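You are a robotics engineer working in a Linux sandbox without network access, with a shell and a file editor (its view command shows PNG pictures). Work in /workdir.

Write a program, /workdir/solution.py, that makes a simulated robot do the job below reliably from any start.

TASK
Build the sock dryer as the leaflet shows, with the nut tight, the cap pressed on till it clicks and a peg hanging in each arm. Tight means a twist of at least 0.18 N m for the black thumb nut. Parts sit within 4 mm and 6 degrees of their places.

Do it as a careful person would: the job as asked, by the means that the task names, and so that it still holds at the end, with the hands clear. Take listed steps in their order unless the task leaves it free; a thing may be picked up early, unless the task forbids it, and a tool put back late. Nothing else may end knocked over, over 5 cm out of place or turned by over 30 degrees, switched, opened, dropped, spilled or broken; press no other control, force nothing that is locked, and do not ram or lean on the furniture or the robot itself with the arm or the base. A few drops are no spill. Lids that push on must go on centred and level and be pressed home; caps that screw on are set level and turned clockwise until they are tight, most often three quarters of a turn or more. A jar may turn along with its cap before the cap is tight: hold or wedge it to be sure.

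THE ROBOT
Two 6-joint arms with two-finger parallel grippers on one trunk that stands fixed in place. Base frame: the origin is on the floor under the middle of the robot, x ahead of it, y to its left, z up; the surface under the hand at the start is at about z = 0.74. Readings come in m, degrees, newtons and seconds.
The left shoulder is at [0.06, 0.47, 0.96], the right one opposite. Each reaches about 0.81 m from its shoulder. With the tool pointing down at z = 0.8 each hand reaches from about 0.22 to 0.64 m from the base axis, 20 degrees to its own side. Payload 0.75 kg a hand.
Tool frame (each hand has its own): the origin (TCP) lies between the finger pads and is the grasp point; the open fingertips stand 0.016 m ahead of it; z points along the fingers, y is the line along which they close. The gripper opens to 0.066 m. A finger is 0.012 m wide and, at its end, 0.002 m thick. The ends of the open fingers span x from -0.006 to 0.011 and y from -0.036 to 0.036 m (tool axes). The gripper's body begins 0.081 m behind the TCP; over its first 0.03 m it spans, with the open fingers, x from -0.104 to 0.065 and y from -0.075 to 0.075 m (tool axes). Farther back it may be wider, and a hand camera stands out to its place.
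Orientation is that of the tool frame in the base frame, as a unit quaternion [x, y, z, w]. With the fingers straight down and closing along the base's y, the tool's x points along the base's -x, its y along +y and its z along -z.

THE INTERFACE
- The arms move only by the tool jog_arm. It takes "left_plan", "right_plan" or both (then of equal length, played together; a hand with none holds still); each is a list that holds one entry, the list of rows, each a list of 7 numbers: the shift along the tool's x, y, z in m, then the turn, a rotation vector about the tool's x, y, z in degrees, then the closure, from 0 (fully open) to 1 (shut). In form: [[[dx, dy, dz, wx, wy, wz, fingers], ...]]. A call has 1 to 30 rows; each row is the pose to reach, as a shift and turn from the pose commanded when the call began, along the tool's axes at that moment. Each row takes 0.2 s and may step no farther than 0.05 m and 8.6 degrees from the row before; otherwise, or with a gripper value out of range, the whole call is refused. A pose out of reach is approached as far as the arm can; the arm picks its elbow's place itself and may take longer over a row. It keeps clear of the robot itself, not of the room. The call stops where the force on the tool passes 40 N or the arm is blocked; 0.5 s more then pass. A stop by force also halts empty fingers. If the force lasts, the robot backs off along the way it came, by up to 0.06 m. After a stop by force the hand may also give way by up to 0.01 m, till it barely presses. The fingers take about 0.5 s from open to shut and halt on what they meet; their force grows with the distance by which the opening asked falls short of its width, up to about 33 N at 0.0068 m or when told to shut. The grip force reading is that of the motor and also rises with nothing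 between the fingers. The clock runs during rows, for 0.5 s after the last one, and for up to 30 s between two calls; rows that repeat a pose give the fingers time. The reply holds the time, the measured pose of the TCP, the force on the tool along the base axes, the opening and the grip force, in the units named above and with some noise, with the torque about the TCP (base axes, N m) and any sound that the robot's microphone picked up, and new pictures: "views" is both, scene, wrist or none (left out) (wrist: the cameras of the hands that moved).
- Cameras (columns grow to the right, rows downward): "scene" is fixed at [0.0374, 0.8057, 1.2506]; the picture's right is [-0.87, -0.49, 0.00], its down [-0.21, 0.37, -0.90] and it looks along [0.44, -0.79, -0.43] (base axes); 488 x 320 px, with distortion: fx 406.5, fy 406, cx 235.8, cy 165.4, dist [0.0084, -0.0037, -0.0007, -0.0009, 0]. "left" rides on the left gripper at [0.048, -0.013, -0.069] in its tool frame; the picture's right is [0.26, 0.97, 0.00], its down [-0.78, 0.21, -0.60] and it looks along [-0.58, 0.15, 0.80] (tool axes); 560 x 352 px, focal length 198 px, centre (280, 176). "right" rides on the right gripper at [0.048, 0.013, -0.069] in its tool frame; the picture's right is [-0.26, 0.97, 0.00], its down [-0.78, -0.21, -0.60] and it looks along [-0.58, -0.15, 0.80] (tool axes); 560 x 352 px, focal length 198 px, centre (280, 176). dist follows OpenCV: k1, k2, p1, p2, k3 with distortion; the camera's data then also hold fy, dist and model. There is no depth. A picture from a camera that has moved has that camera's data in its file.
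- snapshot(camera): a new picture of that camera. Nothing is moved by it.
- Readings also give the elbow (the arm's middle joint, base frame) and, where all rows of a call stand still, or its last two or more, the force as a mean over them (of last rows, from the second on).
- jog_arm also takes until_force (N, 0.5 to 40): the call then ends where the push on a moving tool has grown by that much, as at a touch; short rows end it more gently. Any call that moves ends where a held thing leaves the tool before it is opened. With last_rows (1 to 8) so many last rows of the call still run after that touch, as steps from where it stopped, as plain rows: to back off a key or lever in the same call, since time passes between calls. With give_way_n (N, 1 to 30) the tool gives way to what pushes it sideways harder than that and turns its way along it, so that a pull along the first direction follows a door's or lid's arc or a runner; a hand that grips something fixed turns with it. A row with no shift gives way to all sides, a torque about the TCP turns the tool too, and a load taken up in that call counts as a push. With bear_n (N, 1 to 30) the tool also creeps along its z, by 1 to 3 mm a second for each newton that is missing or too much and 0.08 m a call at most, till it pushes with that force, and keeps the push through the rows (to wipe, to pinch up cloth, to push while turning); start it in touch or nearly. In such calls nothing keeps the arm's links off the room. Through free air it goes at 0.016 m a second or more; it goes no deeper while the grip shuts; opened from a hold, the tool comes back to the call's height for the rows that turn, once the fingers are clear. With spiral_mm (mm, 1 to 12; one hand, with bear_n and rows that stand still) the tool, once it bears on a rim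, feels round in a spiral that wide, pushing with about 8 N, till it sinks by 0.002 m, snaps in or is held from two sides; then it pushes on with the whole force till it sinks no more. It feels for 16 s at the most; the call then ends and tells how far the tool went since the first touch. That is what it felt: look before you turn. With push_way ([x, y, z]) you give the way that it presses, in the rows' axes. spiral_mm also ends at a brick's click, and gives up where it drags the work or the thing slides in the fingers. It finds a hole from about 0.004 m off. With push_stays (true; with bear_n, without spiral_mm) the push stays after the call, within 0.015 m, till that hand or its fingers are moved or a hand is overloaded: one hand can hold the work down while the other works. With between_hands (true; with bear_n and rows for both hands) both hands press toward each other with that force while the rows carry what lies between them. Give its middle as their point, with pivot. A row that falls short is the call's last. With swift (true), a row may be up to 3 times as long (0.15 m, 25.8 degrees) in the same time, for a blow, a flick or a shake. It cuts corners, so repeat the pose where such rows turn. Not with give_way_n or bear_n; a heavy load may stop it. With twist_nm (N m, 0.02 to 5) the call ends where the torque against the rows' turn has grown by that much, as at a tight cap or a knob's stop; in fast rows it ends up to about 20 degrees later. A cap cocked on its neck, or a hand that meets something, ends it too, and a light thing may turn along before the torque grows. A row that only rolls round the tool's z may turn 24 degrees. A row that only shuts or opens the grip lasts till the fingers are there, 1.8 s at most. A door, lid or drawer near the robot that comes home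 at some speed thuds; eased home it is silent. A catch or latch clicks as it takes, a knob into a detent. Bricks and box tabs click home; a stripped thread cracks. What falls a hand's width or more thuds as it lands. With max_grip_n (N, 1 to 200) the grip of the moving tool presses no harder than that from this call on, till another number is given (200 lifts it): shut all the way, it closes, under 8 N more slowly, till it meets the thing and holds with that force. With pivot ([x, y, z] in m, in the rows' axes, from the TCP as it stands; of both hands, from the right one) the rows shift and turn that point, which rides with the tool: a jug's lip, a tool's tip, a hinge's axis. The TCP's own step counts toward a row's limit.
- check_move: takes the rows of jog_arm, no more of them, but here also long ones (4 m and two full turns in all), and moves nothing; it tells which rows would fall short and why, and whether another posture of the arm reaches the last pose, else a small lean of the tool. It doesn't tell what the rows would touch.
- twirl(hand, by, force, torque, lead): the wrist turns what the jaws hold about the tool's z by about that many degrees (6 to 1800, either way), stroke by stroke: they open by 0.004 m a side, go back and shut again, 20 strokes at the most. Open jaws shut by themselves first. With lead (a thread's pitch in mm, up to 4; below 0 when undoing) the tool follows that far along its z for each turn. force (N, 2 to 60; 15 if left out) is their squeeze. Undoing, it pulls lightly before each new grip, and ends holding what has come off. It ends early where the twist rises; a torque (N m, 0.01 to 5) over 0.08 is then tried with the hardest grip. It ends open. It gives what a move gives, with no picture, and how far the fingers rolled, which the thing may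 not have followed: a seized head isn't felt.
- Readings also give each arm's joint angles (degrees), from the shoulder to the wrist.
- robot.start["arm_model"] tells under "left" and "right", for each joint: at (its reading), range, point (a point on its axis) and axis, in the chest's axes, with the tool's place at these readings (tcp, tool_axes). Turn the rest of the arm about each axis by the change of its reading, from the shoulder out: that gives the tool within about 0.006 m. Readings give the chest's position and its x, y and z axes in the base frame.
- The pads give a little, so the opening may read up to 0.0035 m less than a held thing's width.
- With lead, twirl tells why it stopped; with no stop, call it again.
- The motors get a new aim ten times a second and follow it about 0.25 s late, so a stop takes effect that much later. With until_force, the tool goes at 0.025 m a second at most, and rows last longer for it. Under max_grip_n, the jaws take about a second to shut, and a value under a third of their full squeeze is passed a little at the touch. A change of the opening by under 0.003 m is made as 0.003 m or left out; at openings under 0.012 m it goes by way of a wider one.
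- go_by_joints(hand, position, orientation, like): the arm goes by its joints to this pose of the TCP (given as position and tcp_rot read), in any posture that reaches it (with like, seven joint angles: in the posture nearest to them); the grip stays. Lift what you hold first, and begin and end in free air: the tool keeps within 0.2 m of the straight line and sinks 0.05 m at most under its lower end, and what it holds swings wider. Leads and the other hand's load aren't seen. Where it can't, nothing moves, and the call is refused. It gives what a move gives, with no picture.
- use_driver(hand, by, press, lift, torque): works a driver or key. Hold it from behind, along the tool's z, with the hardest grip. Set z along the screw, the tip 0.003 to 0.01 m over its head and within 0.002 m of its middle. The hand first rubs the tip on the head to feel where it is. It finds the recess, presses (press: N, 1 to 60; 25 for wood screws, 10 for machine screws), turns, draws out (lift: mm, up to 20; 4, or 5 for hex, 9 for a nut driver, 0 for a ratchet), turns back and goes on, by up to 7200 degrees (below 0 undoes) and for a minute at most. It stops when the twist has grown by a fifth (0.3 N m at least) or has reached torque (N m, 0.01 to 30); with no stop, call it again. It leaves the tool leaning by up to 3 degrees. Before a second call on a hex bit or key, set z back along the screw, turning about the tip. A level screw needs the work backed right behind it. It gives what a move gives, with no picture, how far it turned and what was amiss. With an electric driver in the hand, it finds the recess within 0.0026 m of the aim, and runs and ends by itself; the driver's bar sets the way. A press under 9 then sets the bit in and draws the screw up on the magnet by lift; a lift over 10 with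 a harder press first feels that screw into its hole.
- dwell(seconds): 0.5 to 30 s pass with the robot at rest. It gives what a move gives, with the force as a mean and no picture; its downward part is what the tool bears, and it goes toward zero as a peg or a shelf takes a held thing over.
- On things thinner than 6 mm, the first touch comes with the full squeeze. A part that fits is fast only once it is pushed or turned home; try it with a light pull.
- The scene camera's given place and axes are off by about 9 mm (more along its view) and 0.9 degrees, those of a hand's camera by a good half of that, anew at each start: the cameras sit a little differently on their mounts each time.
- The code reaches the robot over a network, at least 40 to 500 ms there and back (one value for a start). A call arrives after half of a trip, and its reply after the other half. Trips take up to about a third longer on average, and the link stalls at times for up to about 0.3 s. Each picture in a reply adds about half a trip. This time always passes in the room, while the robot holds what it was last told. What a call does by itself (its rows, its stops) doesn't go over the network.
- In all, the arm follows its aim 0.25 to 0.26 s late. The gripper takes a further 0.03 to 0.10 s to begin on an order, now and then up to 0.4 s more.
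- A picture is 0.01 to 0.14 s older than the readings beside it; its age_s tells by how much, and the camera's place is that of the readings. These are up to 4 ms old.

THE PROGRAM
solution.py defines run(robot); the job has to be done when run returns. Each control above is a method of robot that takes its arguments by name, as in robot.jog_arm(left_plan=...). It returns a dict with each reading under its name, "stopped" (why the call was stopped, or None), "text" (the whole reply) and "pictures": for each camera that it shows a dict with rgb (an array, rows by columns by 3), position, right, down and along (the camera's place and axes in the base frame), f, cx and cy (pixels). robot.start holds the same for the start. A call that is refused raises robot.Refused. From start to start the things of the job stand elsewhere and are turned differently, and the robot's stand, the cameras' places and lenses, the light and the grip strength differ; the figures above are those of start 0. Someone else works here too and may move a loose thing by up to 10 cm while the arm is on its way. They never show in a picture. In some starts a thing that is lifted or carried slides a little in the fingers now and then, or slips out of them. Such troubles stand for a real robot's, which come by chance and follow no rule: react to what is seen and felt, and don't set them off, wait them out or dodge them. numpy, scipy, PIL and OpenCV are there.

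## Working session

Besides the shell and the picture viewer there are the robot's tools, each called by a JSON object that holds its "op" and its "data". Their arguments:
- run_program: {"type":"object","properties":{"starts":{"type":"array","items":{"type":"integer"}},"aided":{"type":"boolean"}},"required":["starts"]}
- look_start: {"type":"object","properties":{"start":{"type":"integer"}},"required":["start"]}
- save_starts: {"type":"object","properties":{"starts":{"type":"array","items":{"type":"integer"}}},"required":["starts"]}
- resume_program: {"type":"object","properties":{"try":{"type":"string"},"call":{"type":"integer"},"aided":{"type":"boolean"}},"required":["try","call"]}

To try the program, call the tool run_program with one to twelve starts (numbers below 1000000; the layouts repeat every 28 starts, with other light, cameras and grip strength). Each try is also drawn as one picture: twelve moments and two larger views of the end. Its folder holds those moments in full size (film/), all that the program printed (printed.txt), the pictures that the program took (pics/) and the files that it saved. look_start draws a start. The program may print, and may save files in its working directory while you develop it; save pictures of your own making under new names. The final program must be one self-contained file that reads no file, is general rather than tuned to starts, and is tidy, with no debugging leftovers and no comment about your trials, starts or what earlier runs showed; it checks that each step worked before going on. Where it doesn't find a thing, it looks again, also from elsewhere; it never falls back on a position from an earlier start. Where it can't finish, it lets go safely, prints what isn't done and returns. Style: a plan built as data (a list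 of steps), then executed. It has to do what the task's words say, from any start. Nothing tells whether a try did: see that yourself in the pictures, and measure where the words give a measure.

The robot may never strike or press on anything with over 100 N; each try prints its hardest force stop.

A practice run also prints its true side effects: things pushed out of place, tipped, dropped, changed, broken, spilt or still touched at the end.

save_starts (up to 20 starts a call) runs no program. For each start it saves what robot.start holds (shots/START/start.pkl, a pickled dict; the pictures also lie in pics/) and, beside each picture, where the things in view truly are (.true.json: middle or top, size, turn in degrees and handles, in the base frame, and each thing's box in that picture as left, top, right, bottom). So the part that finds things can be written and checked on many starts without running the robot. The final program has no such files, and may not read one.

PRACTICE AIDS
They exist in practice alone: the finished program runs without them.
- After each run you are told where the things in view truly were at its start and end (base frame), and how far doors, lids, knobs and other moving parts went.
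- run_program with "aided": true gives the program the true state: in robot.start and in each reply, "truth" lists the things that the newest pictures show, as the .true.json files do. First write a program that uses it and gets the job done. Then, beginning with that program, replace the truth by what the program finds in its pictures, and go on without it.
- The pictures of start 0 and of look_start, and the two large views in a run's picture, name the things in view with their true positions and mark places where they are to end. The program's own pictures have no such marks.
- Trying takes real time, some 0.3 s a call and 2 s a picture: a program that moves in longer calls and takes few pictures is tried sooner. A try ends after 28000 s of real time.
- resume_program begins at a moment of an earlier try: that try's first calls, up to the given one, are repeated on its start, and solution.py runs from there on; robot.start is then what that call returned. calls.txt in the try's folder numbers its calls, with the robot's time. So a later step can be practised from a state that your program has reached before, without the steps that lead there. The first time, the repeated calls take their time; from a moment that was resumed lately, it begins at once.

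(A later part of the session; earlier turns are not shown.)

```bash
cd /workdir && ls && wc -l src/*.py *.py && cat src/a_math.py src/b_shapes.py src/c_models.py
```

```text
ba0.pkl
ck.py
dev.py
ex6.py
ex7.py
ex_lib.py
geo0.py
kin0.py
lib1.py
mk.py
model0.py
mont.py
o1.txt
o2.txt
off.py
old
pics
runs
s1.py
s2.py
s3.py
s4.py
s5.py
sh.py
shots
solution.py
src
start0
t10.py
t11.py
t12.py
t13.py
t14.py
t15.py
t16.py
t17.py
t18.py
t19.py
t20.py
t21.py
t22.py
t23.py
t24.py
t25.py
t26.py
t8.py
t9.py
tab.py
v
   116 src/a_math.py
   132 src/b_shapes.py
    69 src/c_models.py
   191 src/d_arm.py
   216 src/e_vision.py
   143 src/f_search.py
   270 src/g_plan.py
   119 src/h_work.py
   118 src/i_build.py
     6 ck.py
    60 dev.py
    22 ex6.py
    41 ex7.py
    25 ex_lib.py
   107 geo0.py
    33 kin0.py
    44 lib1.py
     5 mk.py
    49 model0.py
    21 mont.py
    73 off.py
     4 s1.py
    26 s2.py
    29 s3.py
    30 s4.py
    21 s5.py
    11 sh.py
  1457 solution.py
    10 t10.py
    13 t11.py
     9 t12.py
    11 t13.py
    40 t14.py
    18 t15.py
    24 t16.py
    23 t17.py
    13 t18.py
    18 t19.py
    12 t20.py
    15 t21.py
    19 t22.py
     6 t23.py
     6 t24.py
    12 t25.py
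    10 t26.py
    11 t8.py
    24 t9.py
    13 tab.py
  3745 total
from functools import cache, cached_property

import cv2
import numpy as np
from scipy.linalg import block_diag
from scipy.ndimage import uniform_filter
from scipy.sparse.csgraph import dijkstra
from scipy.spatial.transform import Rotation

DEG = np.pi / 180
EYE = np.eye(4)


# ---------------------------------------------------------------- poses (4 x 4, or stacks of them)

def turn(axis, angle):
    """Rotation about x, y or z (0, 1, 2)."""
    angle = np.asarray(angle, float)
    T = np.tile(EYE, angle.shape + (1, 1))
    i, j = (axis + 1) % 3, (axis + 2) % 3
    T[..., i, i] = T[..., j, j] = np.cos(angle)
    T[..., j, i] = np.sin(angle)
    T[..., i, j] = -T[..., j, i]
    return T


def at(x=0.0, y=0.0, z=0.0):
    """Translation."""
    p = np.stack(np.broadcast_arrays(x, y, z), -1)
    T = np.tile(EYE, p.shape[:-1] + (1, 1))
    T[..., :3, 3] = p
    return T


def pose(six):
    """Pose from a shift and a rotation vector."""
    six = np.asarray(six, float)
    T = at(six[..., 0], six[..., 1], six[..., 2])
    T[..., :3, :3] = Rotation.from_rotvec(six[..., 3:].reshape(-1, 3)).as_matrix().reshape(six.shape[:-1] + (3, 3))
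    return T


def six(T):
    """Shift and rotation vector of a pose."""
    w = Rotation.from_matrix(T[..., :3, :3].reshape(-1, 3, 3)).as_rotvec()
    return np.concatenate([T[..., :3, 3], w.reshape(T.shape[:-2] + (3,))], -1)


def inv(T):
    return np.linalg.inv(T)


def carry(T, points):
    """Points (n x 3) taken along by a pose."""
    return points @ np.swapaxes(T[..., :3, :3], -1, -2) + T[..., None, :3, 3]


def norm(v):
    return np.linalg.norm(v, axis=-1)


def apart(A, B):
    """Distance and angle between two poses."""
    d = six(inv(A) @ B)
    return norm(d[..., :3]), norm(d[..., 3:])


def blend(A, B, count):
    """Poses along the straight way from A (left out) to B."""
    return A @ pose(np.linspace(0, 1, count + 1)[1:, None] * six(inv(A) @ B))


def wrap(angle, period=2 * np.pi):
    return (angle + period / 2) % period - period / 2


def ramp(x, zero, one):
    return np.clip((x - zero) / (one - zero), 0, 1)


def grid(*axes):
    """All combinations of the given values, one array for each."""
    return [a.ravel() for a in np.meshgrid(*axes, indexing='ij')]


# ---------------------------------------------------------------- kinematics

UPPER_ARM, ELBOW_OFFSET, FOREARM, WRIST = 0.3, 0.05955, 0.3, 0.1998
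LOW = np.array([-175, -104, 2, -175, -105, -175]) * DEG
HIGH = np.array([175, 70, 178, 175, 122, 175]) * DEG
FLANGE = at(WRIST) @ turn(1, 90 * DEG)
DOWN = turn(1, 180 * DEG)


def links(q, shoulder):
    """Frames of upper arm, forearm and tool."""
    upper = shoulder @ turn(2, q[..., 0]) @ turn(1, q[..., 1])
    fore = upper @ at(ELBOW_OFFSET, 0, UPPER_ARM) @ turn(1, q[..., 2] - 90 * DEG)
    tool = fore @ at(FOREARM) @ turn(0, q[..., 3]) @ turn(1, q[..., 4]) @ turn(0, q[..., 5]) @ FLANGE
    return upper, fore, tool


def joints_for(tool, shoulder):
    """Both postures of the wrist that reach a pose (nan where it is out of reach)."""
    W = inv(shoulder) @ tool @ inv(FLANGE)
    x, y, z = np.moveaxis(W[..., :3, 3], -1, 0)
    r, upper = np.hypot(x, y), np.hypot(UPPER_ARM, ELBOW_OFFSET)
    d = np.hypot(r, z)
    cosine = (upper ** 2 + d ** 2 - FOREARM ** 2) / (2 * upper * d)
    lean = np.arctan2(r, z) - np.arccos(np.where(abs(cosine) < 1, cosine, np.nan))
    pitch = np.arctan2(upper * np.cos(lean) - z, r - upper * np.sin(lean))
    waist, lift = np.arctan2(y, x), lean - np.arctan2(ELBOW_OFFSET, UPPER_ARM)
    M = turn(1, -pitch) @ turn(2, -waist) @ W
    bend = np.arccos(np.clip(M[..., 0, 0], -1, 1))
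    return np.stack([np.stack([waist, lift, pitch + 90 * DEG - lift, np.arctan2(s * M[..., 1, 0], -s * M[..., 2, 0]),
                               s * bend, np.arctan2(s * M[..., 0, 1], s * M[..., 0, 2])], -1) for s in (1, -1)])


# ---------------------------------------------------------------- shapes

ROOM = 0.03


def ring(radius, z, corners=36, x=0.0, y=0.0, start=0.0):
    a = start + np.arange(corners) * 2 * np.pi / corners
    return np.c_[x + radius * np.cos(a), y + radius * np.sin(a), np.full(corners, z)]


def oblong(x0, x1, y0, y1, z):
    return np.array([[x0, y0, z], [x1, y0, z], [x1, y1, z], [x0, y1, z]], float)


def unit(v):
    return v / norm(v)[..., None]


def along(a, b, step):
    """Evenly spread points between a and b."""
    count = int(norm(b - a) / step + 0.37) + 1
    return a + (b - a) * ((np.arange(count) + 0.5) / count)[:, None]


def depth_in(solids, points):
    """How far each point lies inside each convex solid (below 0: outside)."""
    planes = solids.reshape(-1, 4).astype(np.float32)
    heights = planes[:, :3] @ points.T.astype(np.float32) + planes[:, 3:]
    return -heights.reshape(solids.shape[:2] + (-1,)).max(1).T


class Shape:
    """Edge samples (point, direction, two face normals, smooth?), skin samples (point, normal) and convex solids."""

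    def __init__(self, step, colour=None):
        self.step, self.colour = step, colour
        self.edges, self.skin, self.solids, self.balls, self.corners = [], [], [], [], []

    def line(self, a, b, normal, other, smooth=False):
        self.edges += [[*p, *unit(b - a), *normal, *other, smooth] for p in along(a, b, self.step)]

    def hole(self, outline, up=1):
        for a, b in zip(outline, np.roll(outline, -1, 0)):
            self.line(a, b, (0, 0, up), (0, 0, up))
        return self

    def loft(self, low, high, rims=(True, True), sides=True, solid=True):
        """A convex body between two level outlines."""
        count, middle = len(low), (low + high) / 2
        out = unit(np.cross(np.roll(middle, -1, 0) - middle, high - low))
        for i in range(count):
            j = (i + 1) % count
            for outline, up, drawn in zip((low, high), (-1, 1), rims):
                if drawn:
                    self.line(outline[i], outline[j], (0, 0, up), out[i])
            if sides:
                self.line(low[i], high[i], out[i - 1], out[i], count >= 12)
            for a, b in zip(along(low[i], high[i], 0.005), along(low[j], low[j] + high[i] - low[i], 0.005)):
                if count < 16 or i % 2:
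                    self.skin += [[*p, *out[i]] for p in along(a, b, 0.005)]
        if solid:
            few = slice(None, None, max(1, count // 12))
            normals = np.r_[out[few], [[0, 0, -1], [0, 0, 1]]]
            planes = np.c_[normals, -(normals * np.r_[low[few], low[:1], high[:1]]).sum(1)]
            planes[:-2, 3] += 0.03 * norm(low[0] - low.mean(0)) * (count >= 12)
            self.solids.append(planes[np.arange(14) % len(planes)])
            self.corners += [*low[few], *high[few]]
            self.balls.append([*middle.mean(0), norm(np.r_[low, high] - middle.mean(0)).max()])
            for outline, up in ((low, -1), (high, 1)):
                x, y = grid(*[along(outline[:, k].min()[None], outline[:, k].max()[None], 0.005)[:, 0] for k in (0, 1)])
                face = np.c_[x, y, np.full(len(x), outline[0, 2])]
                self.skin += [[*p, 0, 0, up] for p in face[depth_in(self.solids[-1][None], face)[:, 0] > -1e-4]]
        return self

    def box(self, x0, x1, y0, y1, z0, z1, **options):
        return self.loft(oblong(x0, x1, y0, y1, z0), oblong(x0, x1, y0, y1, z1), **options)

    def post(self, radius, z0, z1, corners=36, x=0.0, **options):
        return self.loft(ring(radius, z0, corners, x), ring(radius, z1, corners, x), **options)

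    def done(self, bores=()):
        """Drops the samples that lie inside the body or over a bore (x, radius)."""
        for name in ('edges', 'skin', 'solids', 'balls', 'corners'):
            setattr(self, name, np.array(getattr(self, name), float))
        points, split = self.edges[:, :3], 4e-4 * (self.edges[:, 6:9] - self.edges[:, 9:12])
        buried = np.maximum(depth_in(self.solids, points + split), depth_in(self.solids, points - split)).max(1)
        self.edges = self.edges[(buried < 1e-4) | (self.edges[:, 12] > 0)]
        keep = depth_in(self.solids, self.skin[:, :3] + 5e-4 * self.skin[:, 3:]).max(1) < 0
        for x, radius in bores:
            keep &= np.hypot(self.skin[:, 0] - x, self.skin[:, 1]) > radius
        self.skin = self.skin[keep]
        return self

    @cached_property
    def field(self):
        low, high = self.corners.min(0) - ROOM, self.corners.max(0) + ROOM
        cell = norm(high - low) / 150
        axes = [np.arange(a, b, cell) for a, b in zip(low, high)]
        depth = [depth_in(self.solids, np.transpose(grid([x], *axes[1:]))).max(1) for x in axes[0]]
        return low.astype(np.float32), np.float32(1 / cell), -np.reshape(depth, [len(a) for a in axes])

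    def distance(self, points):
        """How near the nearest of these points comes to the shape, up to ROOM (below 0: inside)."""
        low, scale, values = self.field
        cells = (points - low) * scale + 0.5
        cells = cells[((cells >= 0) & (cells < values.shape)).all(1)].astype(np.int32)
        return values[tuple(cells.T)].min(initial=ROOM)


class Thing:
    """A shape at a pose."""

    def __init__(self, kind, T, shape=None):
        self.kind, self.T, self.shape = kind, T, shape or SHAPES[kind]

    def edges(self):
        E, R = self.shape.edges, self.T[:3, :3]
        return np.c_[carry(self.T, E[:, :3]), (E[:, 3:12].reshape(-1, 3) @ R.T).reshape(-1, 9), E[:, 12]]

    def skin(self):
        return np.c_[carry(self.T, self.shape.skin[:, :3]), self.shape.skin[:, 3:] @ self.T[:3, :3].T]

    def points(self):
        return carry(self.T, np.r_[self.shape.skin[:, :3], self.shape.corners])

    def solids(self):
        return self.shape.solids @ inv(self.T)

    def balls(self):
        return np.c_[carry(self.T, self.shape.balls[:, :3]), self.shape.balls[:, 3]]


# ---------------------------------------------------------------- the parts and the gripper

TABLE, BOARD = 0.740, 0.749
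BOARD_SPAN = (-0.195, 0.1345, -0.44, 0.4395)
BASE_RADIUS, BASE_TOP, MAST_TOP = 0.071, 0.761, 0.971
SOCKET, TENON, RING = 0.020, -0.051, 0.041


def make_shapes():
    """Board, rim and mast have their origin under the mast, the parts at their middle."""
    board = Shape(0.008).box(*BOARD_SPAN, TABLE, BOARD, rims=(False, True), sides=False)
    board.skin = []
    for x in (0.0161, 0.0681):
        board.box(x - 0.004, x + 0.004, 0.1554, 0.4245, BOARD, 0.7696, rims=(False, True))
    board.box(0.0582, 0.0922, -0.4352, -0.1502, 0.7995, 0.8065)
    for y in (-0.4352, -0.158):
        board.box(0.0582, 0.0922, y, y + 0.0078, BOARD, 0.7995, rims=(False, False))

    rim = Shape(0.008).box(*BOARD_SPAN, TABLE, BOARD, rims=(False, True), sides=False).hole(ring(BASE_RADIUS, BASE_TOP, 60)[::-1])

    mast = Shape(0.004).post(BASE_RADIUS, BOARD, BASE_TOP, 60, rims=(False, True)).post(0.0068, 0.769, 0.924, 6, rims=(False, False))
    mast.loft(ring(BASE_RADIUS, BASE_TOP, 12), ring(0.01, 0.769, 12), rims=(False, False), sides=False)
    mast.post(0.0039, 0.928, MAST_TOP, 12, rims=(False, True))

    dish = Shape(0.003, 'teal').loft(ring(0.0395, -0.021, 60), ring(0.046, -0.0011, 60), solid=False).hole(ring(0.0427, -0.0011, 60))
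    dish.post(0.0395, -0.021, -0.0164, 60, rims=(False, False), sides=False).hole(ring(0.0394, -0.0164, 60))
    for a in np.arange(12) * 30 * DEG:
        wall = [carry(turn(2, a), oblong(r - 0.003, r - 0.001, -0.26 * r, 0.26 * r, z)) for r, z in ((0.0415, -0.0164), (0.045, -0.0011))]
        dish.loft(*wall, rims=(False, False), sides=False)
    dish.post(0.0127, -0.0164, 0.021, rims=(False, True)).hole(ring(0.007, 0.021, 24)).hole(ring(0.007, -0.021, 24), -1)

    sleeve = Shape(0.003, 'white').post(0.013, -0.021, 0.021).hole(ring(0.007, 0.021, 24)).hole(ring(0.007, -0.021, 24), -1)

    hub = Shape(0.003, 'teal').post(0.029, -0.0117, 0.0117, 48)
    hub.hole(ring(0.0069, 0.0117, 6, start=30 * DEG)).hole(ring(0.0069, -0.0117, 6, start=30 * DEG), -1)
    for a in np.arange(6) * 60 * DEG:
        hub.hole(carry(turn(2, a), oblong(SOCKET - 0.0045, SOCKET + 0.0045, -0.0045, 0.0045, 0.0117)))

    arm = Shape(0.003, 'white').box(-0.055, 0.03, -0.0046, 0.0046, 0.0031, 0.016).box(-0.055, -0.047, -0.0043, 0.0043, -0.0145, 0.0031)
    arm.post(0.0132, 0.0031, 0.016, x=RING).hole(ring(0.0074, 0.016, 24, RING)).hole(ring(0.0074, 0.0031, 24, RING), -1)

    disc = Shape(0.003, 'yellow').post(0.0271, -0.0047, 0.0047, 48).hole(ring(0.0042, 0.0047, 16)).hole(ring(0.0042, -0.0047, 16), -1)

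    nut = Shape(0.003, 'black').post(0.0156, -0.0018, 0.008).post(0.0075, -0.008, -0.0018, rims=(True, False)).hole(ring(0.004, 0.008, 16))

    cap = Shape(0.003, 'teal').post(0.009, -0.010, 0.004, rims=(True, False)).loft(ring(0.009, 0.004), ring(0.005, 0.01), rims=(False, True))

    peg = Shape(0.003, 'pink').post(0.011, 0.018, 0.0287).box(-0.0054, 0.0054, -0.0036, 0.0036, -0.018, 0.018, rims=(False, False))
    peg.loft(oblong(-0.0038, 0.0038, -0.0036, 0.0036, -0.03), oblong(-0.0054, 0.0054, -0.0036, 0.0036, -0.018), rims=(True, False))

    return dict(board=board.done(), rim=rim.done(), mast=mast.done(), dish=dish.done([(0, 0.008)]), sleeve=sleeve.done([(0, 0.008)]),
                hub=hub.done([(0, 0.008)]), arm=arm.done([(RING, 0.008)]), disc=disc.done([(0, 0.005)]),
                nut=nut.done([(0, 0.005)]), cap=cap.done(), peg=peg.done())


def make_hand():
    """One finger (its inner face at y = 0) and the gripper's body, in the tool frame."""
    tip, waist = oblong(-0.001, 0.011, 0, 0.002, 0.016), oblong(-0.013, 0.025, 0.004, 0.021, -0.04)
    bulge, root = oblong(-0.016, 0.034, 0.004, 0.026, -0.05), oblong(-0.018, 0.034, 0.005, 0.027, -0.063)
    finger = Shape(0.02).loft(waist, tip).loft(bulge, waist).loft(root, bulge).box(-0.018, 0.025, 0.005, 0.027, -0.081, -0.063)
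    body = Shape(0.02).box(-0.026, 0.03, -0.075, 0.075, -0.124, -0.081).box(-0.032, 0.032, -0.032, 0.032, -0.225, -0.124)
    body.box(-0.104, -0.026, -0.024, 0.024, -0.14, -0.094).box(0.03, 0.065, -0.025, 0.025, -0.09, -0.064)
    return finger.done(), body.done()


SHAPES = make_shapes()
FINGER, PALM = make_hand()
```

```bash
cd /workdir && cat src/d_arm.py
```

```text
# ---------------------------------------------------------------- arms

OPEN = 0.066
MIRROR = np.diag([1.0, -1, 1, 1])
SAG = np.array([0, 1.16, 1.03, 3, 1, 0]) * DEG
FRICTION = np.array([0.12, 0.275, 0.34, 0.15, 0.15, 0.15]) * DEG
FRICTION_PER_LOAD = np.array([0, 0.5, 0, 0, 1, 0]) * DEG
# How far an arm may be from its drawing: base pose, joint zeros, bending under load, camera mount.
ERROR_SIZES = np.r_[0.04, 0.04, 0.004, np.array([0.3, 0.3, 5, 0.6, 0.5, 0.5, 3.5, 2, 3, 0.1, 0.3, 0.5, 0.5, 0.8, 0.1]) * DEG,
                    0.0035, 0.0035, 0.007, np.full(3, 0.35 * DEG)]


class Setback(Exception):
    """A step didn't go as planned."""


class Arm:
    """One arm: its readings, its true kinematics as far as learnt, and moves that allow for sag and friction."""

    def __init__(self, robot, side):
        self.robot, self.side = robot, side
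        way = 1 if side == 'left' else -1
        self.way, self.signs = way, np.array([-way, 1, 1, -way, 1, -way])
        self.shoulder = at(0.06, 0.47 * way, 0.96)
        self.mount = at(0.0477, -0.0126 * way, -0.0685) @ turn(2, 165.17 * DEG * way) @ turn(1, 36.62 * DEG) @ turn(2, -90 * DEG)
        self.errors = np.zeros(len(ERROR_SIZES))
        self.sightings = []
        self.other = self.held = self.in_hand = self.command = None
        self.closure, self.slack, self.bias = 0.0, np.zeros(6), np.zeros(6)
        self.read(robot.start)

    def joints(self, reply):
        """The joint angles of a reply, sharpened by its reading of the tool's place."""
        q = np.delete(reply[self.side + '_joint angles'], 2) * DEG * self.signs
        near = links(q + np.r_[np.zeros((1, 6)), np.eye(6) * 1e-5], self.shoulder)[2][:, :3, 3]
        J = (near[1:] - near[0]).T / 1e-5
        return q + J.T @ np.linalg.solve(J @ J.T + np.eye(3) * 0.03, reply[self.side + '_position'] - near[0])

    def read(self, reply):
        self.reply, self.q, self.width = reply, self.joints(reply), reply[self.side + '_width']

    def call(self, control, **arguments):
        try:
            reply = getattr(self.robot, control)(**arguments)
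        except self.robot.Refused as refusal:
            raise Setback(f'the {self.side} arm cannot go on ({refusal})')
        self.read(reply)
        self.other.read(reply)
        return reply

    def loads(self, q):
        """Gravity's torque on each joint, as a lever of the hand's weight."""
        upper, fore, tool = links(q, self.shoulder)
        elbow, wrist, hand = fore[..., :3, 3], carry(fore, np.array([[FOREARM, 0, 0]]))[..., 0, :], tool[..., :3, 3]
        hand = (hand + wrist) / 2 - wrist
        roll = fore @ turn(0, q[..., 3])
        levers = [(upper[..., :3, 1], hand + 1.6 * (wrist - elbow) + 2.6 * (elbow - upper[..., :3, 3])),
                  (upper[..., :3, 1], hand + 1.6 * (wrist - elbow)), (fore[..., :3, 0], hand), (roll[..., :3, 1], hand)]
        torques = [axis[..., 1] * lever[..., 0] - axis[..., 0] * lever[..., 1] for axis, lever in levers]
        return np.stack([0 * torques[0], *torques, 0 * torques[0]], -1)

    def frames(self, q, errors=None):
        """Where upper arm, forearm and tool truly are at these readings."""
        e = self.errors if errors is None else errors
        return links(q + e[..., 6:12] + e[..., 12:18] * self.loads(q), self.shoulder @ pose(e[..., :6]))

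    def tool(self, q=None):
        return self.frames(self.q if q is None else q)[2]

    def camera(self, q, errors=None):
        e = self.errors if errors is None else errors
        return self.frames(q, e)[2] @ self.mount @ pose(e[..., 18:])

    def learn(self):
        """Fits the arm's errors to the camera poses that the pictures have shown."""
        q, seen, weights = map(np.array, zip(*self.sightings))
        trials = np.r_[np.zeros((1, len(self.errors))), np.eye(len(self.errors)) * 1e-5][:, None]
        for _ in range(4):
            miss = six(inv(self.camera(q, self.errors + trials)) @ seen)
            J = np.moveaxis(miss[0] - miss[1:], 0, -1) / 1e-5
            surprise = np.einsum('ni,nij,nj->n', miss[0], weights, miss[0])
            JW = np.swapaxes(J, 1, 2) @ weights / (1 + surprise / max(12, 2 * np.median(surprise)))[:, None, None]
            self.errors = self.errors + np.linalg.solve((JW @ J).sum(0) + np.diag(ERROR_SIZES ** -2),
                                                        (JW @ miss[0][..., None]).sum(0)[:, 0] - self.errors / ERROR_SIZES ** 2)

    def postures(self, tool):
        """The readings at which the tool truly has this pose, for both postures of the wrist."""
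        q = joints_for(tool, self.shoulder @ pose(self.errors[:6])) - self.errors[6:12]
        return q - self.errors[12:18] * self.loads(q - self.errors[12:18] * self.loads(q))

    def hand(self, q=None, width=None):
        """The gripper as things."""
        T, half = self.tool(q), (self.width if width is None else width) / 2
        return [Thing('palm', T, PALM)] + [Thing('finger', T @ side @ at(0, half), FINGER) for side in (EYE, MIRROR)]

    def points(self, q=None):
        """The whole arm, with what it holds, as an obstacle."""
        upper, fore, tool = self.frames(self.q if q is None else q)
        rod = np.concatenate([ring(0.038, z, 10) for z in np.linspace(0, 0.3, 16)])
        parts = [thing.points()[::3] for thing in self.hand(q)] + [carry(upper, rod), carry(fore @ turn(1, 90 * DEG), rod)]
        if self.held:
            parts.append(Thing(self.held.kind, tool @ self.in_hand).points())
        return np.concatenate(parts)

    def aims(self, path):
        """Commands that make the soft joints follow a path of readings."""
        loads = self.loads(path)
        friction = FRICTION + FRICTION_PER_LOAD * abs(loads)
        before, aims = self.q, []
        for q, load, band in zip(path, loads, friction):
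            self.slack = np.clip(self.slack + (q - before) / (0.08 * DEG), -1, 1)
            aims.append(q - SAG * load + band * self.slack + self.bias)
            before = q
        return np.array(aims)

    def anchor(self):
        """After a stop the commanded pose is unknown: commands the pose where the arm stands."""
        aim = self.q - SAG * self.loads(self.q) + self.bias
        T = links(aim, self.shoulder)[2]
        self.call('go_by_joints', hand=self.side, position=T[:3, 3].tolist(), like=np.insert(aim * self.signs / DEG, 2, 0).tolist(),
                  orientation=Rotation.from_matrix(T[:3, :3]).as_quat().tolist())
        self.command, self.slack = aim, np.zeros(6)

    def jog(self, rows, closure=None, **options):
        """Plays poses given in the frame of the commanded tool. Tells whether all of them ran."""
        self.closure = self.closure if closure is None else closure
        rows = np.c_[six(rows) / [1, 1, 1, DEG, DEG, DEG], np.full(len(rows), self.closure)]
        reply = self.call('jog_arm', **{self.side + '_plan': [rows.tolist()]}, **options)
        if reply['stopped'] or any('out of reach' in key for key in reply):
            self.command = None
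        return self.command is not None

    def follow(self, path, step=0.035, **options):
        """Follows straight pieces between postures, in rows no longer than the step. Tells whether all of them ran."""
        if self.command is None:
            self.anchor()
        aims = self.aims(self.between([self.q, *path], step)[1:])
        aims = self.between([self.command, *aims, aims[-1]], 0.045)[1:]
        for i in range(0, len(aims), 30):
            part, start = aims[i:i + 30], links(self.command, self.shoulder)[2]
            self.command = part[-1]
            if not self.jog(inv(start) @ links(part, self.shoulder)[2], **options):
                return False
        return True

    def between(self, path, step):
        """The path, cut into pieces over which no part of the hand goes farther than the step."""
        out = [path[0]]
        for a, b in zip(path, path[1:]):
            tools = links(np.linspace(a, b, 9), self.shoulder)[2]
            shift, angle = apart(tools[:-1], tools[1:])
            size = max(8 * shift.max() / step, 8 * angle.max() / (step * 2.9), abs(b - a).max() / (step * 4.5))
            out += list(np.linspace(a, b, int(size) + 2)[1:])
        return np.array(out)

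    def trace(self, tools, near=None):
        """The postures along a row of tool poses, or None where the arm can't follow them smoothly."""
        path = [self.q if near is None else near]
        for both in np.swapaxes(self.postures(tools), 0, 1):
            path.append(min(path[-1] + wrap(both - path[-1]), key=lambda q: abs(q - path[-1]).sum()))
        path = np.array(path)
        return path[1:] if ((path[1:] > LOW) & (path[1:] < HIGH)).all() and abs(np.diff(path, axis=0)).max() < 25 * DEG else None

    def glide(self, *tools, step=0.008, **options):
        """Takes the tool through these poses in straight lines."""
        line = [self.tool()]
        for T in tools:
            shift, angle = apart(line[-1], T)
            line += list(blend(line[-1], T, int(max(shift, 0.3 * angle) / step) + 1))
        path = self.trace(np.array(line[1:]))
        if path is None:
            raise Setback(f'the {self.side} arm cannot reach that far')
        self.target = path[-1]
        return self.follow(path, **options)

    def settle(self, tool, tolerance, tries=5, step=0.008):
        """Goes to a pose in free air and corrects till the readings show it there."""
        for _ in range(tries):
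            if not self.glide(tool, step=step):
                raise Setback(f'the {self.side} arm was stopped')
            self.bias = np.clip(self.bias + 0.5 * (self.target - self.q), -0.5 * DEG, 0.5 * DEG)
            if apart(self.tool(), tool)[0] < tolerance:
                break

    def fingers(self, width, force=200):
        """Opens to a width, or at 0 grips with a force."""
        if self.command is None:
            self.anchor()
        self.jog(np.array([EYE] * 3), 1 - min(width / OPEN, 1), max_grip_n=force)
```

```bash
cd /workdir && cat src/e_vision.py
```

```text
# ---------------------------------------------------------------- pictures

CAMERA_PLAY = np.r_[np.full(3, 0.001), np.full(3, 0.25 * DEG)]


def hidden(points, eye, things, margin):
    """Which points the things, grown by the margin, hide from the eye."""
    solids, balls = np.concatenate([t.solids() for t in things]), np.concatenate([t.balls() for t in things])
    rays, centres = points - eye, balls[:, :3] - eye
    reach = unit(rays) @ centres.T
    i, j = np.nonzero((norm(centres) ** 2 - reach ** 2 < (balls[:, 3] + 0.003) ** 2) & (reach - balls[:, 3] < norm(rays)[:, None]))
    at_eye = (solids[..., :3] @ eye + solids[..., 3] - margin)[j]
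    rise = (solids[j, :, :3] @ rays[i, :, None])[..., 0]
    crossing = -at_eye / np.where(abs(rise) < 1e-9, 1e-9, rise)
    cut = np.where(rise <= -1e-9, crossing, 0).max(1) < np.where(rise > -1e-9, crossing, 1).min(1)
    return np.bincount(i[cut], minlength=len(points)) > 0


def surround(image):
    """The median around each pixel."""
    small = np.clip(image[2::4, 2::4], 0, 255).astype(np.uint8)
    return cv2.resize(cv2.medianBlur(small, 17).astype(np.float32), image.shape[::-1])


class Picture:
    """A hand camera's picture, with its pose as best known."""

    def __init__(self, arm, data):
        self.arm, self.q, self.width, self.rgb = arm, arm.q, arm.width, data['rgb']
        self.other, self.other_q, self.other_width = arm.other, arm.other.q, arm.other.width
        self.f, self.centre = data['f'], np.array([data['cx'], data['cy']]) - 0.5
        self.size = np.array(self.rgb.shape[1::-1])
        self.tones = cv2.GaussianBlur(self.rgb.astype(np.float32), (0, 0), 0.6)
        self.maps = {}
        self.reset()

    def reset(self):
        self.T = self.guess = self.arm.camera(self.q)

    def tool(self):
        return self.T @ inv(self.guess) @ self.arm.tool(self.q)

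    def project(self, points, T=None):
        X = carry(inv(self.T if T is None else T), points)
        return X[..., :2] / np.maximum(X[..., 2:], 1e-3) * self.f + self.centre, X[..., 2]

    def rays(self, pixels):
        return np.c_[(pixels - self.centre) / self.f, np.ones(len(pixels))] @ self.T[:3, :3].T

    def shows(self, points, things=()):
        """Which points lie in the picture with nothing in front of them."""
        uv, depth = self.project(points)
        seen = (depth > 0.02) & (uv > 3).all(1) & (uv < self.size - 4).all(1)
        slip = self.T @ inv(self.arm.camera(self.q))
        fingers = [Thing(t.kind, slip @ t.T, t.shape) for t in self.arm.hand(self.q, self.width)[1:]]
        for blinds, margin in ((fingers, 0.0012), (self.other.hand(self.other_q, self.other_width), 0.002), (things, -4e-4)):
            if blinds:
                seen[seen] = ~hidden(points[seen], self.T[:3, 3], blinds, margin)
        return seen

    def outline(self, thing, things):
        """The thing's edge samples in view, some pixels apart (in its own frame)."""
        E, view = thing.shape.edges, carry(inv(thing.T), self.T[None, :3, 3])[0] - thing.shape.edges[:, :3]
        first, second = (view * E[:, 6:9]).sum(1) > 0, (view * E[:, 9:12]).sum(1) > 0
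        E = E[np.where(E[:, 12] > 0, first != second, first | second)]
        uv, across = self.across(E, thing.T)
        cells = np.c_[uv / 3, np.arctan2(*across.T) % np.pi].astype(int) @ [4, 8192, 1]
        E = E[np.unique(cells, return_index=True)[1]]
        return E[self.shows(carry(thing.T, E[:, :3]), things)]

    def across(self, E, T):
        """Pixels of edge samples, and the direction across each edge."""
        uv = self.project(carry(T, E[:, :3]))[0]
        way = self.project(carry(T, E[:, :3] + 1e-4 * E[:, 3:6]))[0] - uv
        return uv, unit(way[:, ::-1] * [-1, 1] + 1e-12)

    def edge_offsets(self, uv, across, width):
        """How far across each sample the nearest clear edge lies, and how clear it is."""
        steps = np.arange(-int(5 * width) - 3, int(5 * width) + 4) / 2
        line = uv[:, None] + steps[:, None] * across[:, None]
        tones = sum(cv2.remap(self.tones, (line + k * across[:, None, ::-1] * [-1, 1]).astype(np.float32), None, cv2.INTER_CUBIC,
                              borderMode=cv2.BORDER_REPLICATE) for k in (-1, 0, 1)) / 3
        slope = norm(tones[:, 2:] - tones[:, :-2])
        before, peak, after, steps = slope[:, :-2], slope[:, 1:-1], slope[:, 2:], steps[2:-2]
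        strength = ((peak >= after) & (peak > before)) * 8 * peak / np.sqrt(abs(tones[:, 2:-2].mean(-1)) + 10)
        merit = np.minimum(strength, 30) * np.exp(-steps ** 2 / (2 * width ** 2))
        best = np.arange(len(uv)), merit.argmax(1)
        fine = 0.25 * (before - after)[best] / np.minimum((before - 2 * peak + after)[best], -1e-6)
        return steps[best[1]] + np.clip(fine, -0.25, 0.25), ramp(strength[best], 4, 16)

    def wood_offsets(self, uv, across, width):
        """The same for the step from wood to anything else, which can be told from far off."""
        steps, span = np.arange(-int(3 * width) - 14, int(3 * width) + 15), min(int(width) + 2, 14)
        wood = np.cumsum(self.lookup(self.wood(), uv[:, None] + steps[:, None] * across[:, None]), 1)
        step, steps = (2 * wood[:, span:-span] - wood[:, 2 * span:] - wood[:, :-2 * span]) / (2 * span), steps[span:-span] + 0.5
        best = np.argmax(np.where(step > 0.6, step + 0.3 * np.exp(-steps ** 2 / (2 * width ** 2)), 0), 1)
        return steps[best], ramp(step[np.arange(len(uv)), best], 0.6, 0.9)

    def clear(self, things=()):
        """1 where the picture shows what lies on the table, 0 where a gripper or one of the things stands before it."""
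        rays = self.rays(np.c_[tuple(grid(*[np.arange(1.5, n, 4) for n in self.size[::-1]]))][:, ::-1])
        ends = self.T[:3, 3] + rays * np.minimum((self.T[2, 3] - 0.79) / np.maximum(-rays[:, 2], 1e-3), 1)[:, None]
        clear = self.shows(ends, things).reshape(-1, self.size[0] // 4).astype(np.uint8)
        return cv2.resize(cv2.erode(clear, None, borderValue=0).astype(np.float32), self.size)

    def wood(self):
        """1 where wood shows, -1 where something else does, 0 behind the grippers."""
        if 'board' not in self.maps:
            self.maps['board'] = (2 * self.colour('wood') - 1) * self.clear()
        return self.maps['board']

    def colour(self, name):
        """How much each pixel looks like a colour."""
        if name not in self.maps:
            r, g, b = np.moveaxis(self.tones * (1 + 0.8 * (self.tones / 255) ** 5), -1, 0)
            total = r + g + b + 30
            warm, green = (r - b) / total, (2 * g - r - b) / total
            light, wood = total / (6 * surround(total / 6) + 3), ramp(surround(warm * 500 + 100), 130, 150)
            grey = ramp(warm, 0.12, 0.06) * ramp(abs(green), 0.07, 0.04)
            self.maps.update(wood=ramp(warm, 0.06, 0.13), teal=ramp(green - warm, 0.06, 0.14), pink=ramp(green, -0.06, -0.12),
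                             yellow=ramp(green, 0.04, 0.07) * ramp(warm, 0.03, 0.07),
                             white=grey * np.maximum(ramp(light, 1.03, 1.15), 0.8 * wood * ramp(light, 0.45, 0.65)),
                             black=ramp(warm, 0.16, 0.08) * ramp(abs(green), 0.1, 0.06) * ramp(light - 0.3 * wood, 0.9, 0.65))
        return self.maps[name]

    def lookup(self, image, uv):
        flat = np.clip(uv + 0.5, 0, self.size - 1).astype(np.int32) @ np.array([1, self.size[0]], np.int32)
        return image.ravel()[flat]


def spread(thing, frame, millimetres, degrees):
    """How far a thing may be off along and about the axes of a frame, as shifts and turns in its own."""
    T = inv(thing.T) @ frame
    R = T[:3, :3]
    return np.block([[R, np.cross(T[:3, 3], R.T).T], [0 * R, R]]) * np.r_[np.array(millimetres) / 1000, np.array(degrees) * DEG]


def fit(pictures, things, free=None, widths=(2.5, 1.5, 1, 1), play=CAMERA_PLAY, seek=Picture.edge_offsets, blinds=()):
    """Moves the cameras (by their play, if any) and the free things (by their spreads) till the things' edges meet the pictures'.

    Gives each thing's share of edge samples that found an edge, and their number."""
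    spreads = {**(free or {}), **{picture: play for picture in pictures if play is not None}}
    bodies = list(spreads)
    origins = inv(np.array([getattr(body, 'guess', body.T) for body in bodies]))
    stiffness = block_diag(*[inv(S @ S.T) if S.ndim == 2 else np.diag(S ** -2.0) for S in spreads.values()])
    outlines = [[(thing, E) for thing in things for E in [picture.outline(thing, [*things, *blinds])] if len(E)] for picture in pictures]
    for width in widths:
        H = stiffness.copy()
        pull = -stiffness @ six(origins @ np.array([body.T for body in bodies])).ravel()
        found = {thing: np.zeros(2) for thing in things}
        for picture, parts in zip(pictures, outlines):
            picture.firmness = np.zeros((6, 6))
            for thing, E in parts:
                uv, across = picture.across(E, thing.T)
                offset, clear = seek(picture, uv, across, width)
                to_camera = inv(picture.T) @ thing.T
                X = carry(to_camera, E[:, :3])
                depth = np.maximum(X[:, 2], 0.02)
                slope = np.c_[across, -(across * X[:, :2]).sum(1) / depth] * (picture.f / depth)[:, None]
                blur = (0.5 * width) ** 2 + (2e-4 * picture.f / depth) ** 2
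                weight = clear / blur / (1 + offset ** 2 / (4 * blur)) ** 2
                own = slope @ to_camera[:3, :3]
                slopes = {picture: np.c_[-slope, np.cross(slope, X)], thing: np.c_[own, np.cross(E[:, :3], own)]}
                if thing not in spreads:
                    picture.firmness += slopes[picture].T * weight @ slopes[picture]
                moving = [body for body in slopes if body in spreads]
                J = np.hstack([slopes[body] for body in moving])
                index = np.concatenate([6 * bodies.index(body) + np.arange(6) for body in moving])
                H[np.ix_(index, index)] += J.T * weight @ J
                pull[index] += J.T @ (weight * offset)
                found[thing] += ((abs(offset) < 1.5 * np.sqrt(blur)) & (clear > 0.2)).sum(), len(E)
        for body, step in zip(bodies, np.linalg.solve(H, pull).reshape(-1, 6)):
            body.T = body.T @ pose(step)
    return {thing: (hits / max(count, 1), count) for thing, (hits, count) in found.items()}


def calibrate(pictures):
    """Lets the arms learn from pictures whose poses were fitted."""
    for picture in pictures:
        weight = picture.firmness @ inv(np.eye(6) + (0.5 * CAMERA_PLAY[:, None]) ** 2 * picture.firmness)
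        picture.arm.sightings.append((picture.q, picture.T, weight))
    for arm in {picture.arm for picture in pictures}:
        arm.learn()


def over_board(x, y):
    """How far inside the board's edge a place lies."""
    x0, x1, y0, y1 = BOARD_SPAN
    return np.minimum(np.minimum(x - x0, x1 - x), np.minimum(y - y0, y1 - y))


def find_board(pictures):
    """The rough pose of the board; from then on it defines the frame that the arms are calibrated in."""
    x, y = grid(np.arange(-0.225, 0.2, 0.015), np.arange(-0.51, 0.52, 0.015))
    inside = np.minimum(over_board(x, y), np.hypot(x, y) - BASE_RADIUS)
    marks, signs = np.c_[x, y, 0 * x + BOARD], np.sign(inside) * (abs(inside) < 0.06)
    x, y, yaw = grid(np.arange(0.3, 0.7, 0.02), np.arange(-0.26, 0.2, 0.02), np.arange(-16, 17, 4) * DEG)
    layouts, match = at(x, y) @ turn(2, yaw), 0
    for picture in pictures:
        uv, depth = picture.project(marks[signs != 0], inv(layouts) @ picture.T)
        match = match + (picture.lookup(picture.wood(), uv) * (depth > 0)) @ signs[signs != 0]
    return layouts[np.argmax(match)]


def align(pictures, layout, reach):
    """Learns the arms' errors afresh from where the pictures show the board; they may be some pixels (reach) off."""
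    rim, fixed = [Thing('rim', layout)], [Thing('board', layout), Thing('mast', layout)]
    rounds = [(rim, Picture.wood_offsets, width) for width in (40, 30, 20, 15, 10, 7, 5, 4, 3, 2) if width <= reach]
    for things, seek, width in rounds + [(fixed, Picture.edge_offsets, width) for width in (2, 2, 1.5, 1)]:
        for picture in pictures:
            picture.reset()
            picture.arm.sightings.clear()
            picture.match = fit([picture], things, widths=[width] * 2, play=4 * width * CAMERA_PLAY, seek=seek)[things[0]][0]
        calibrate(pictures)
```

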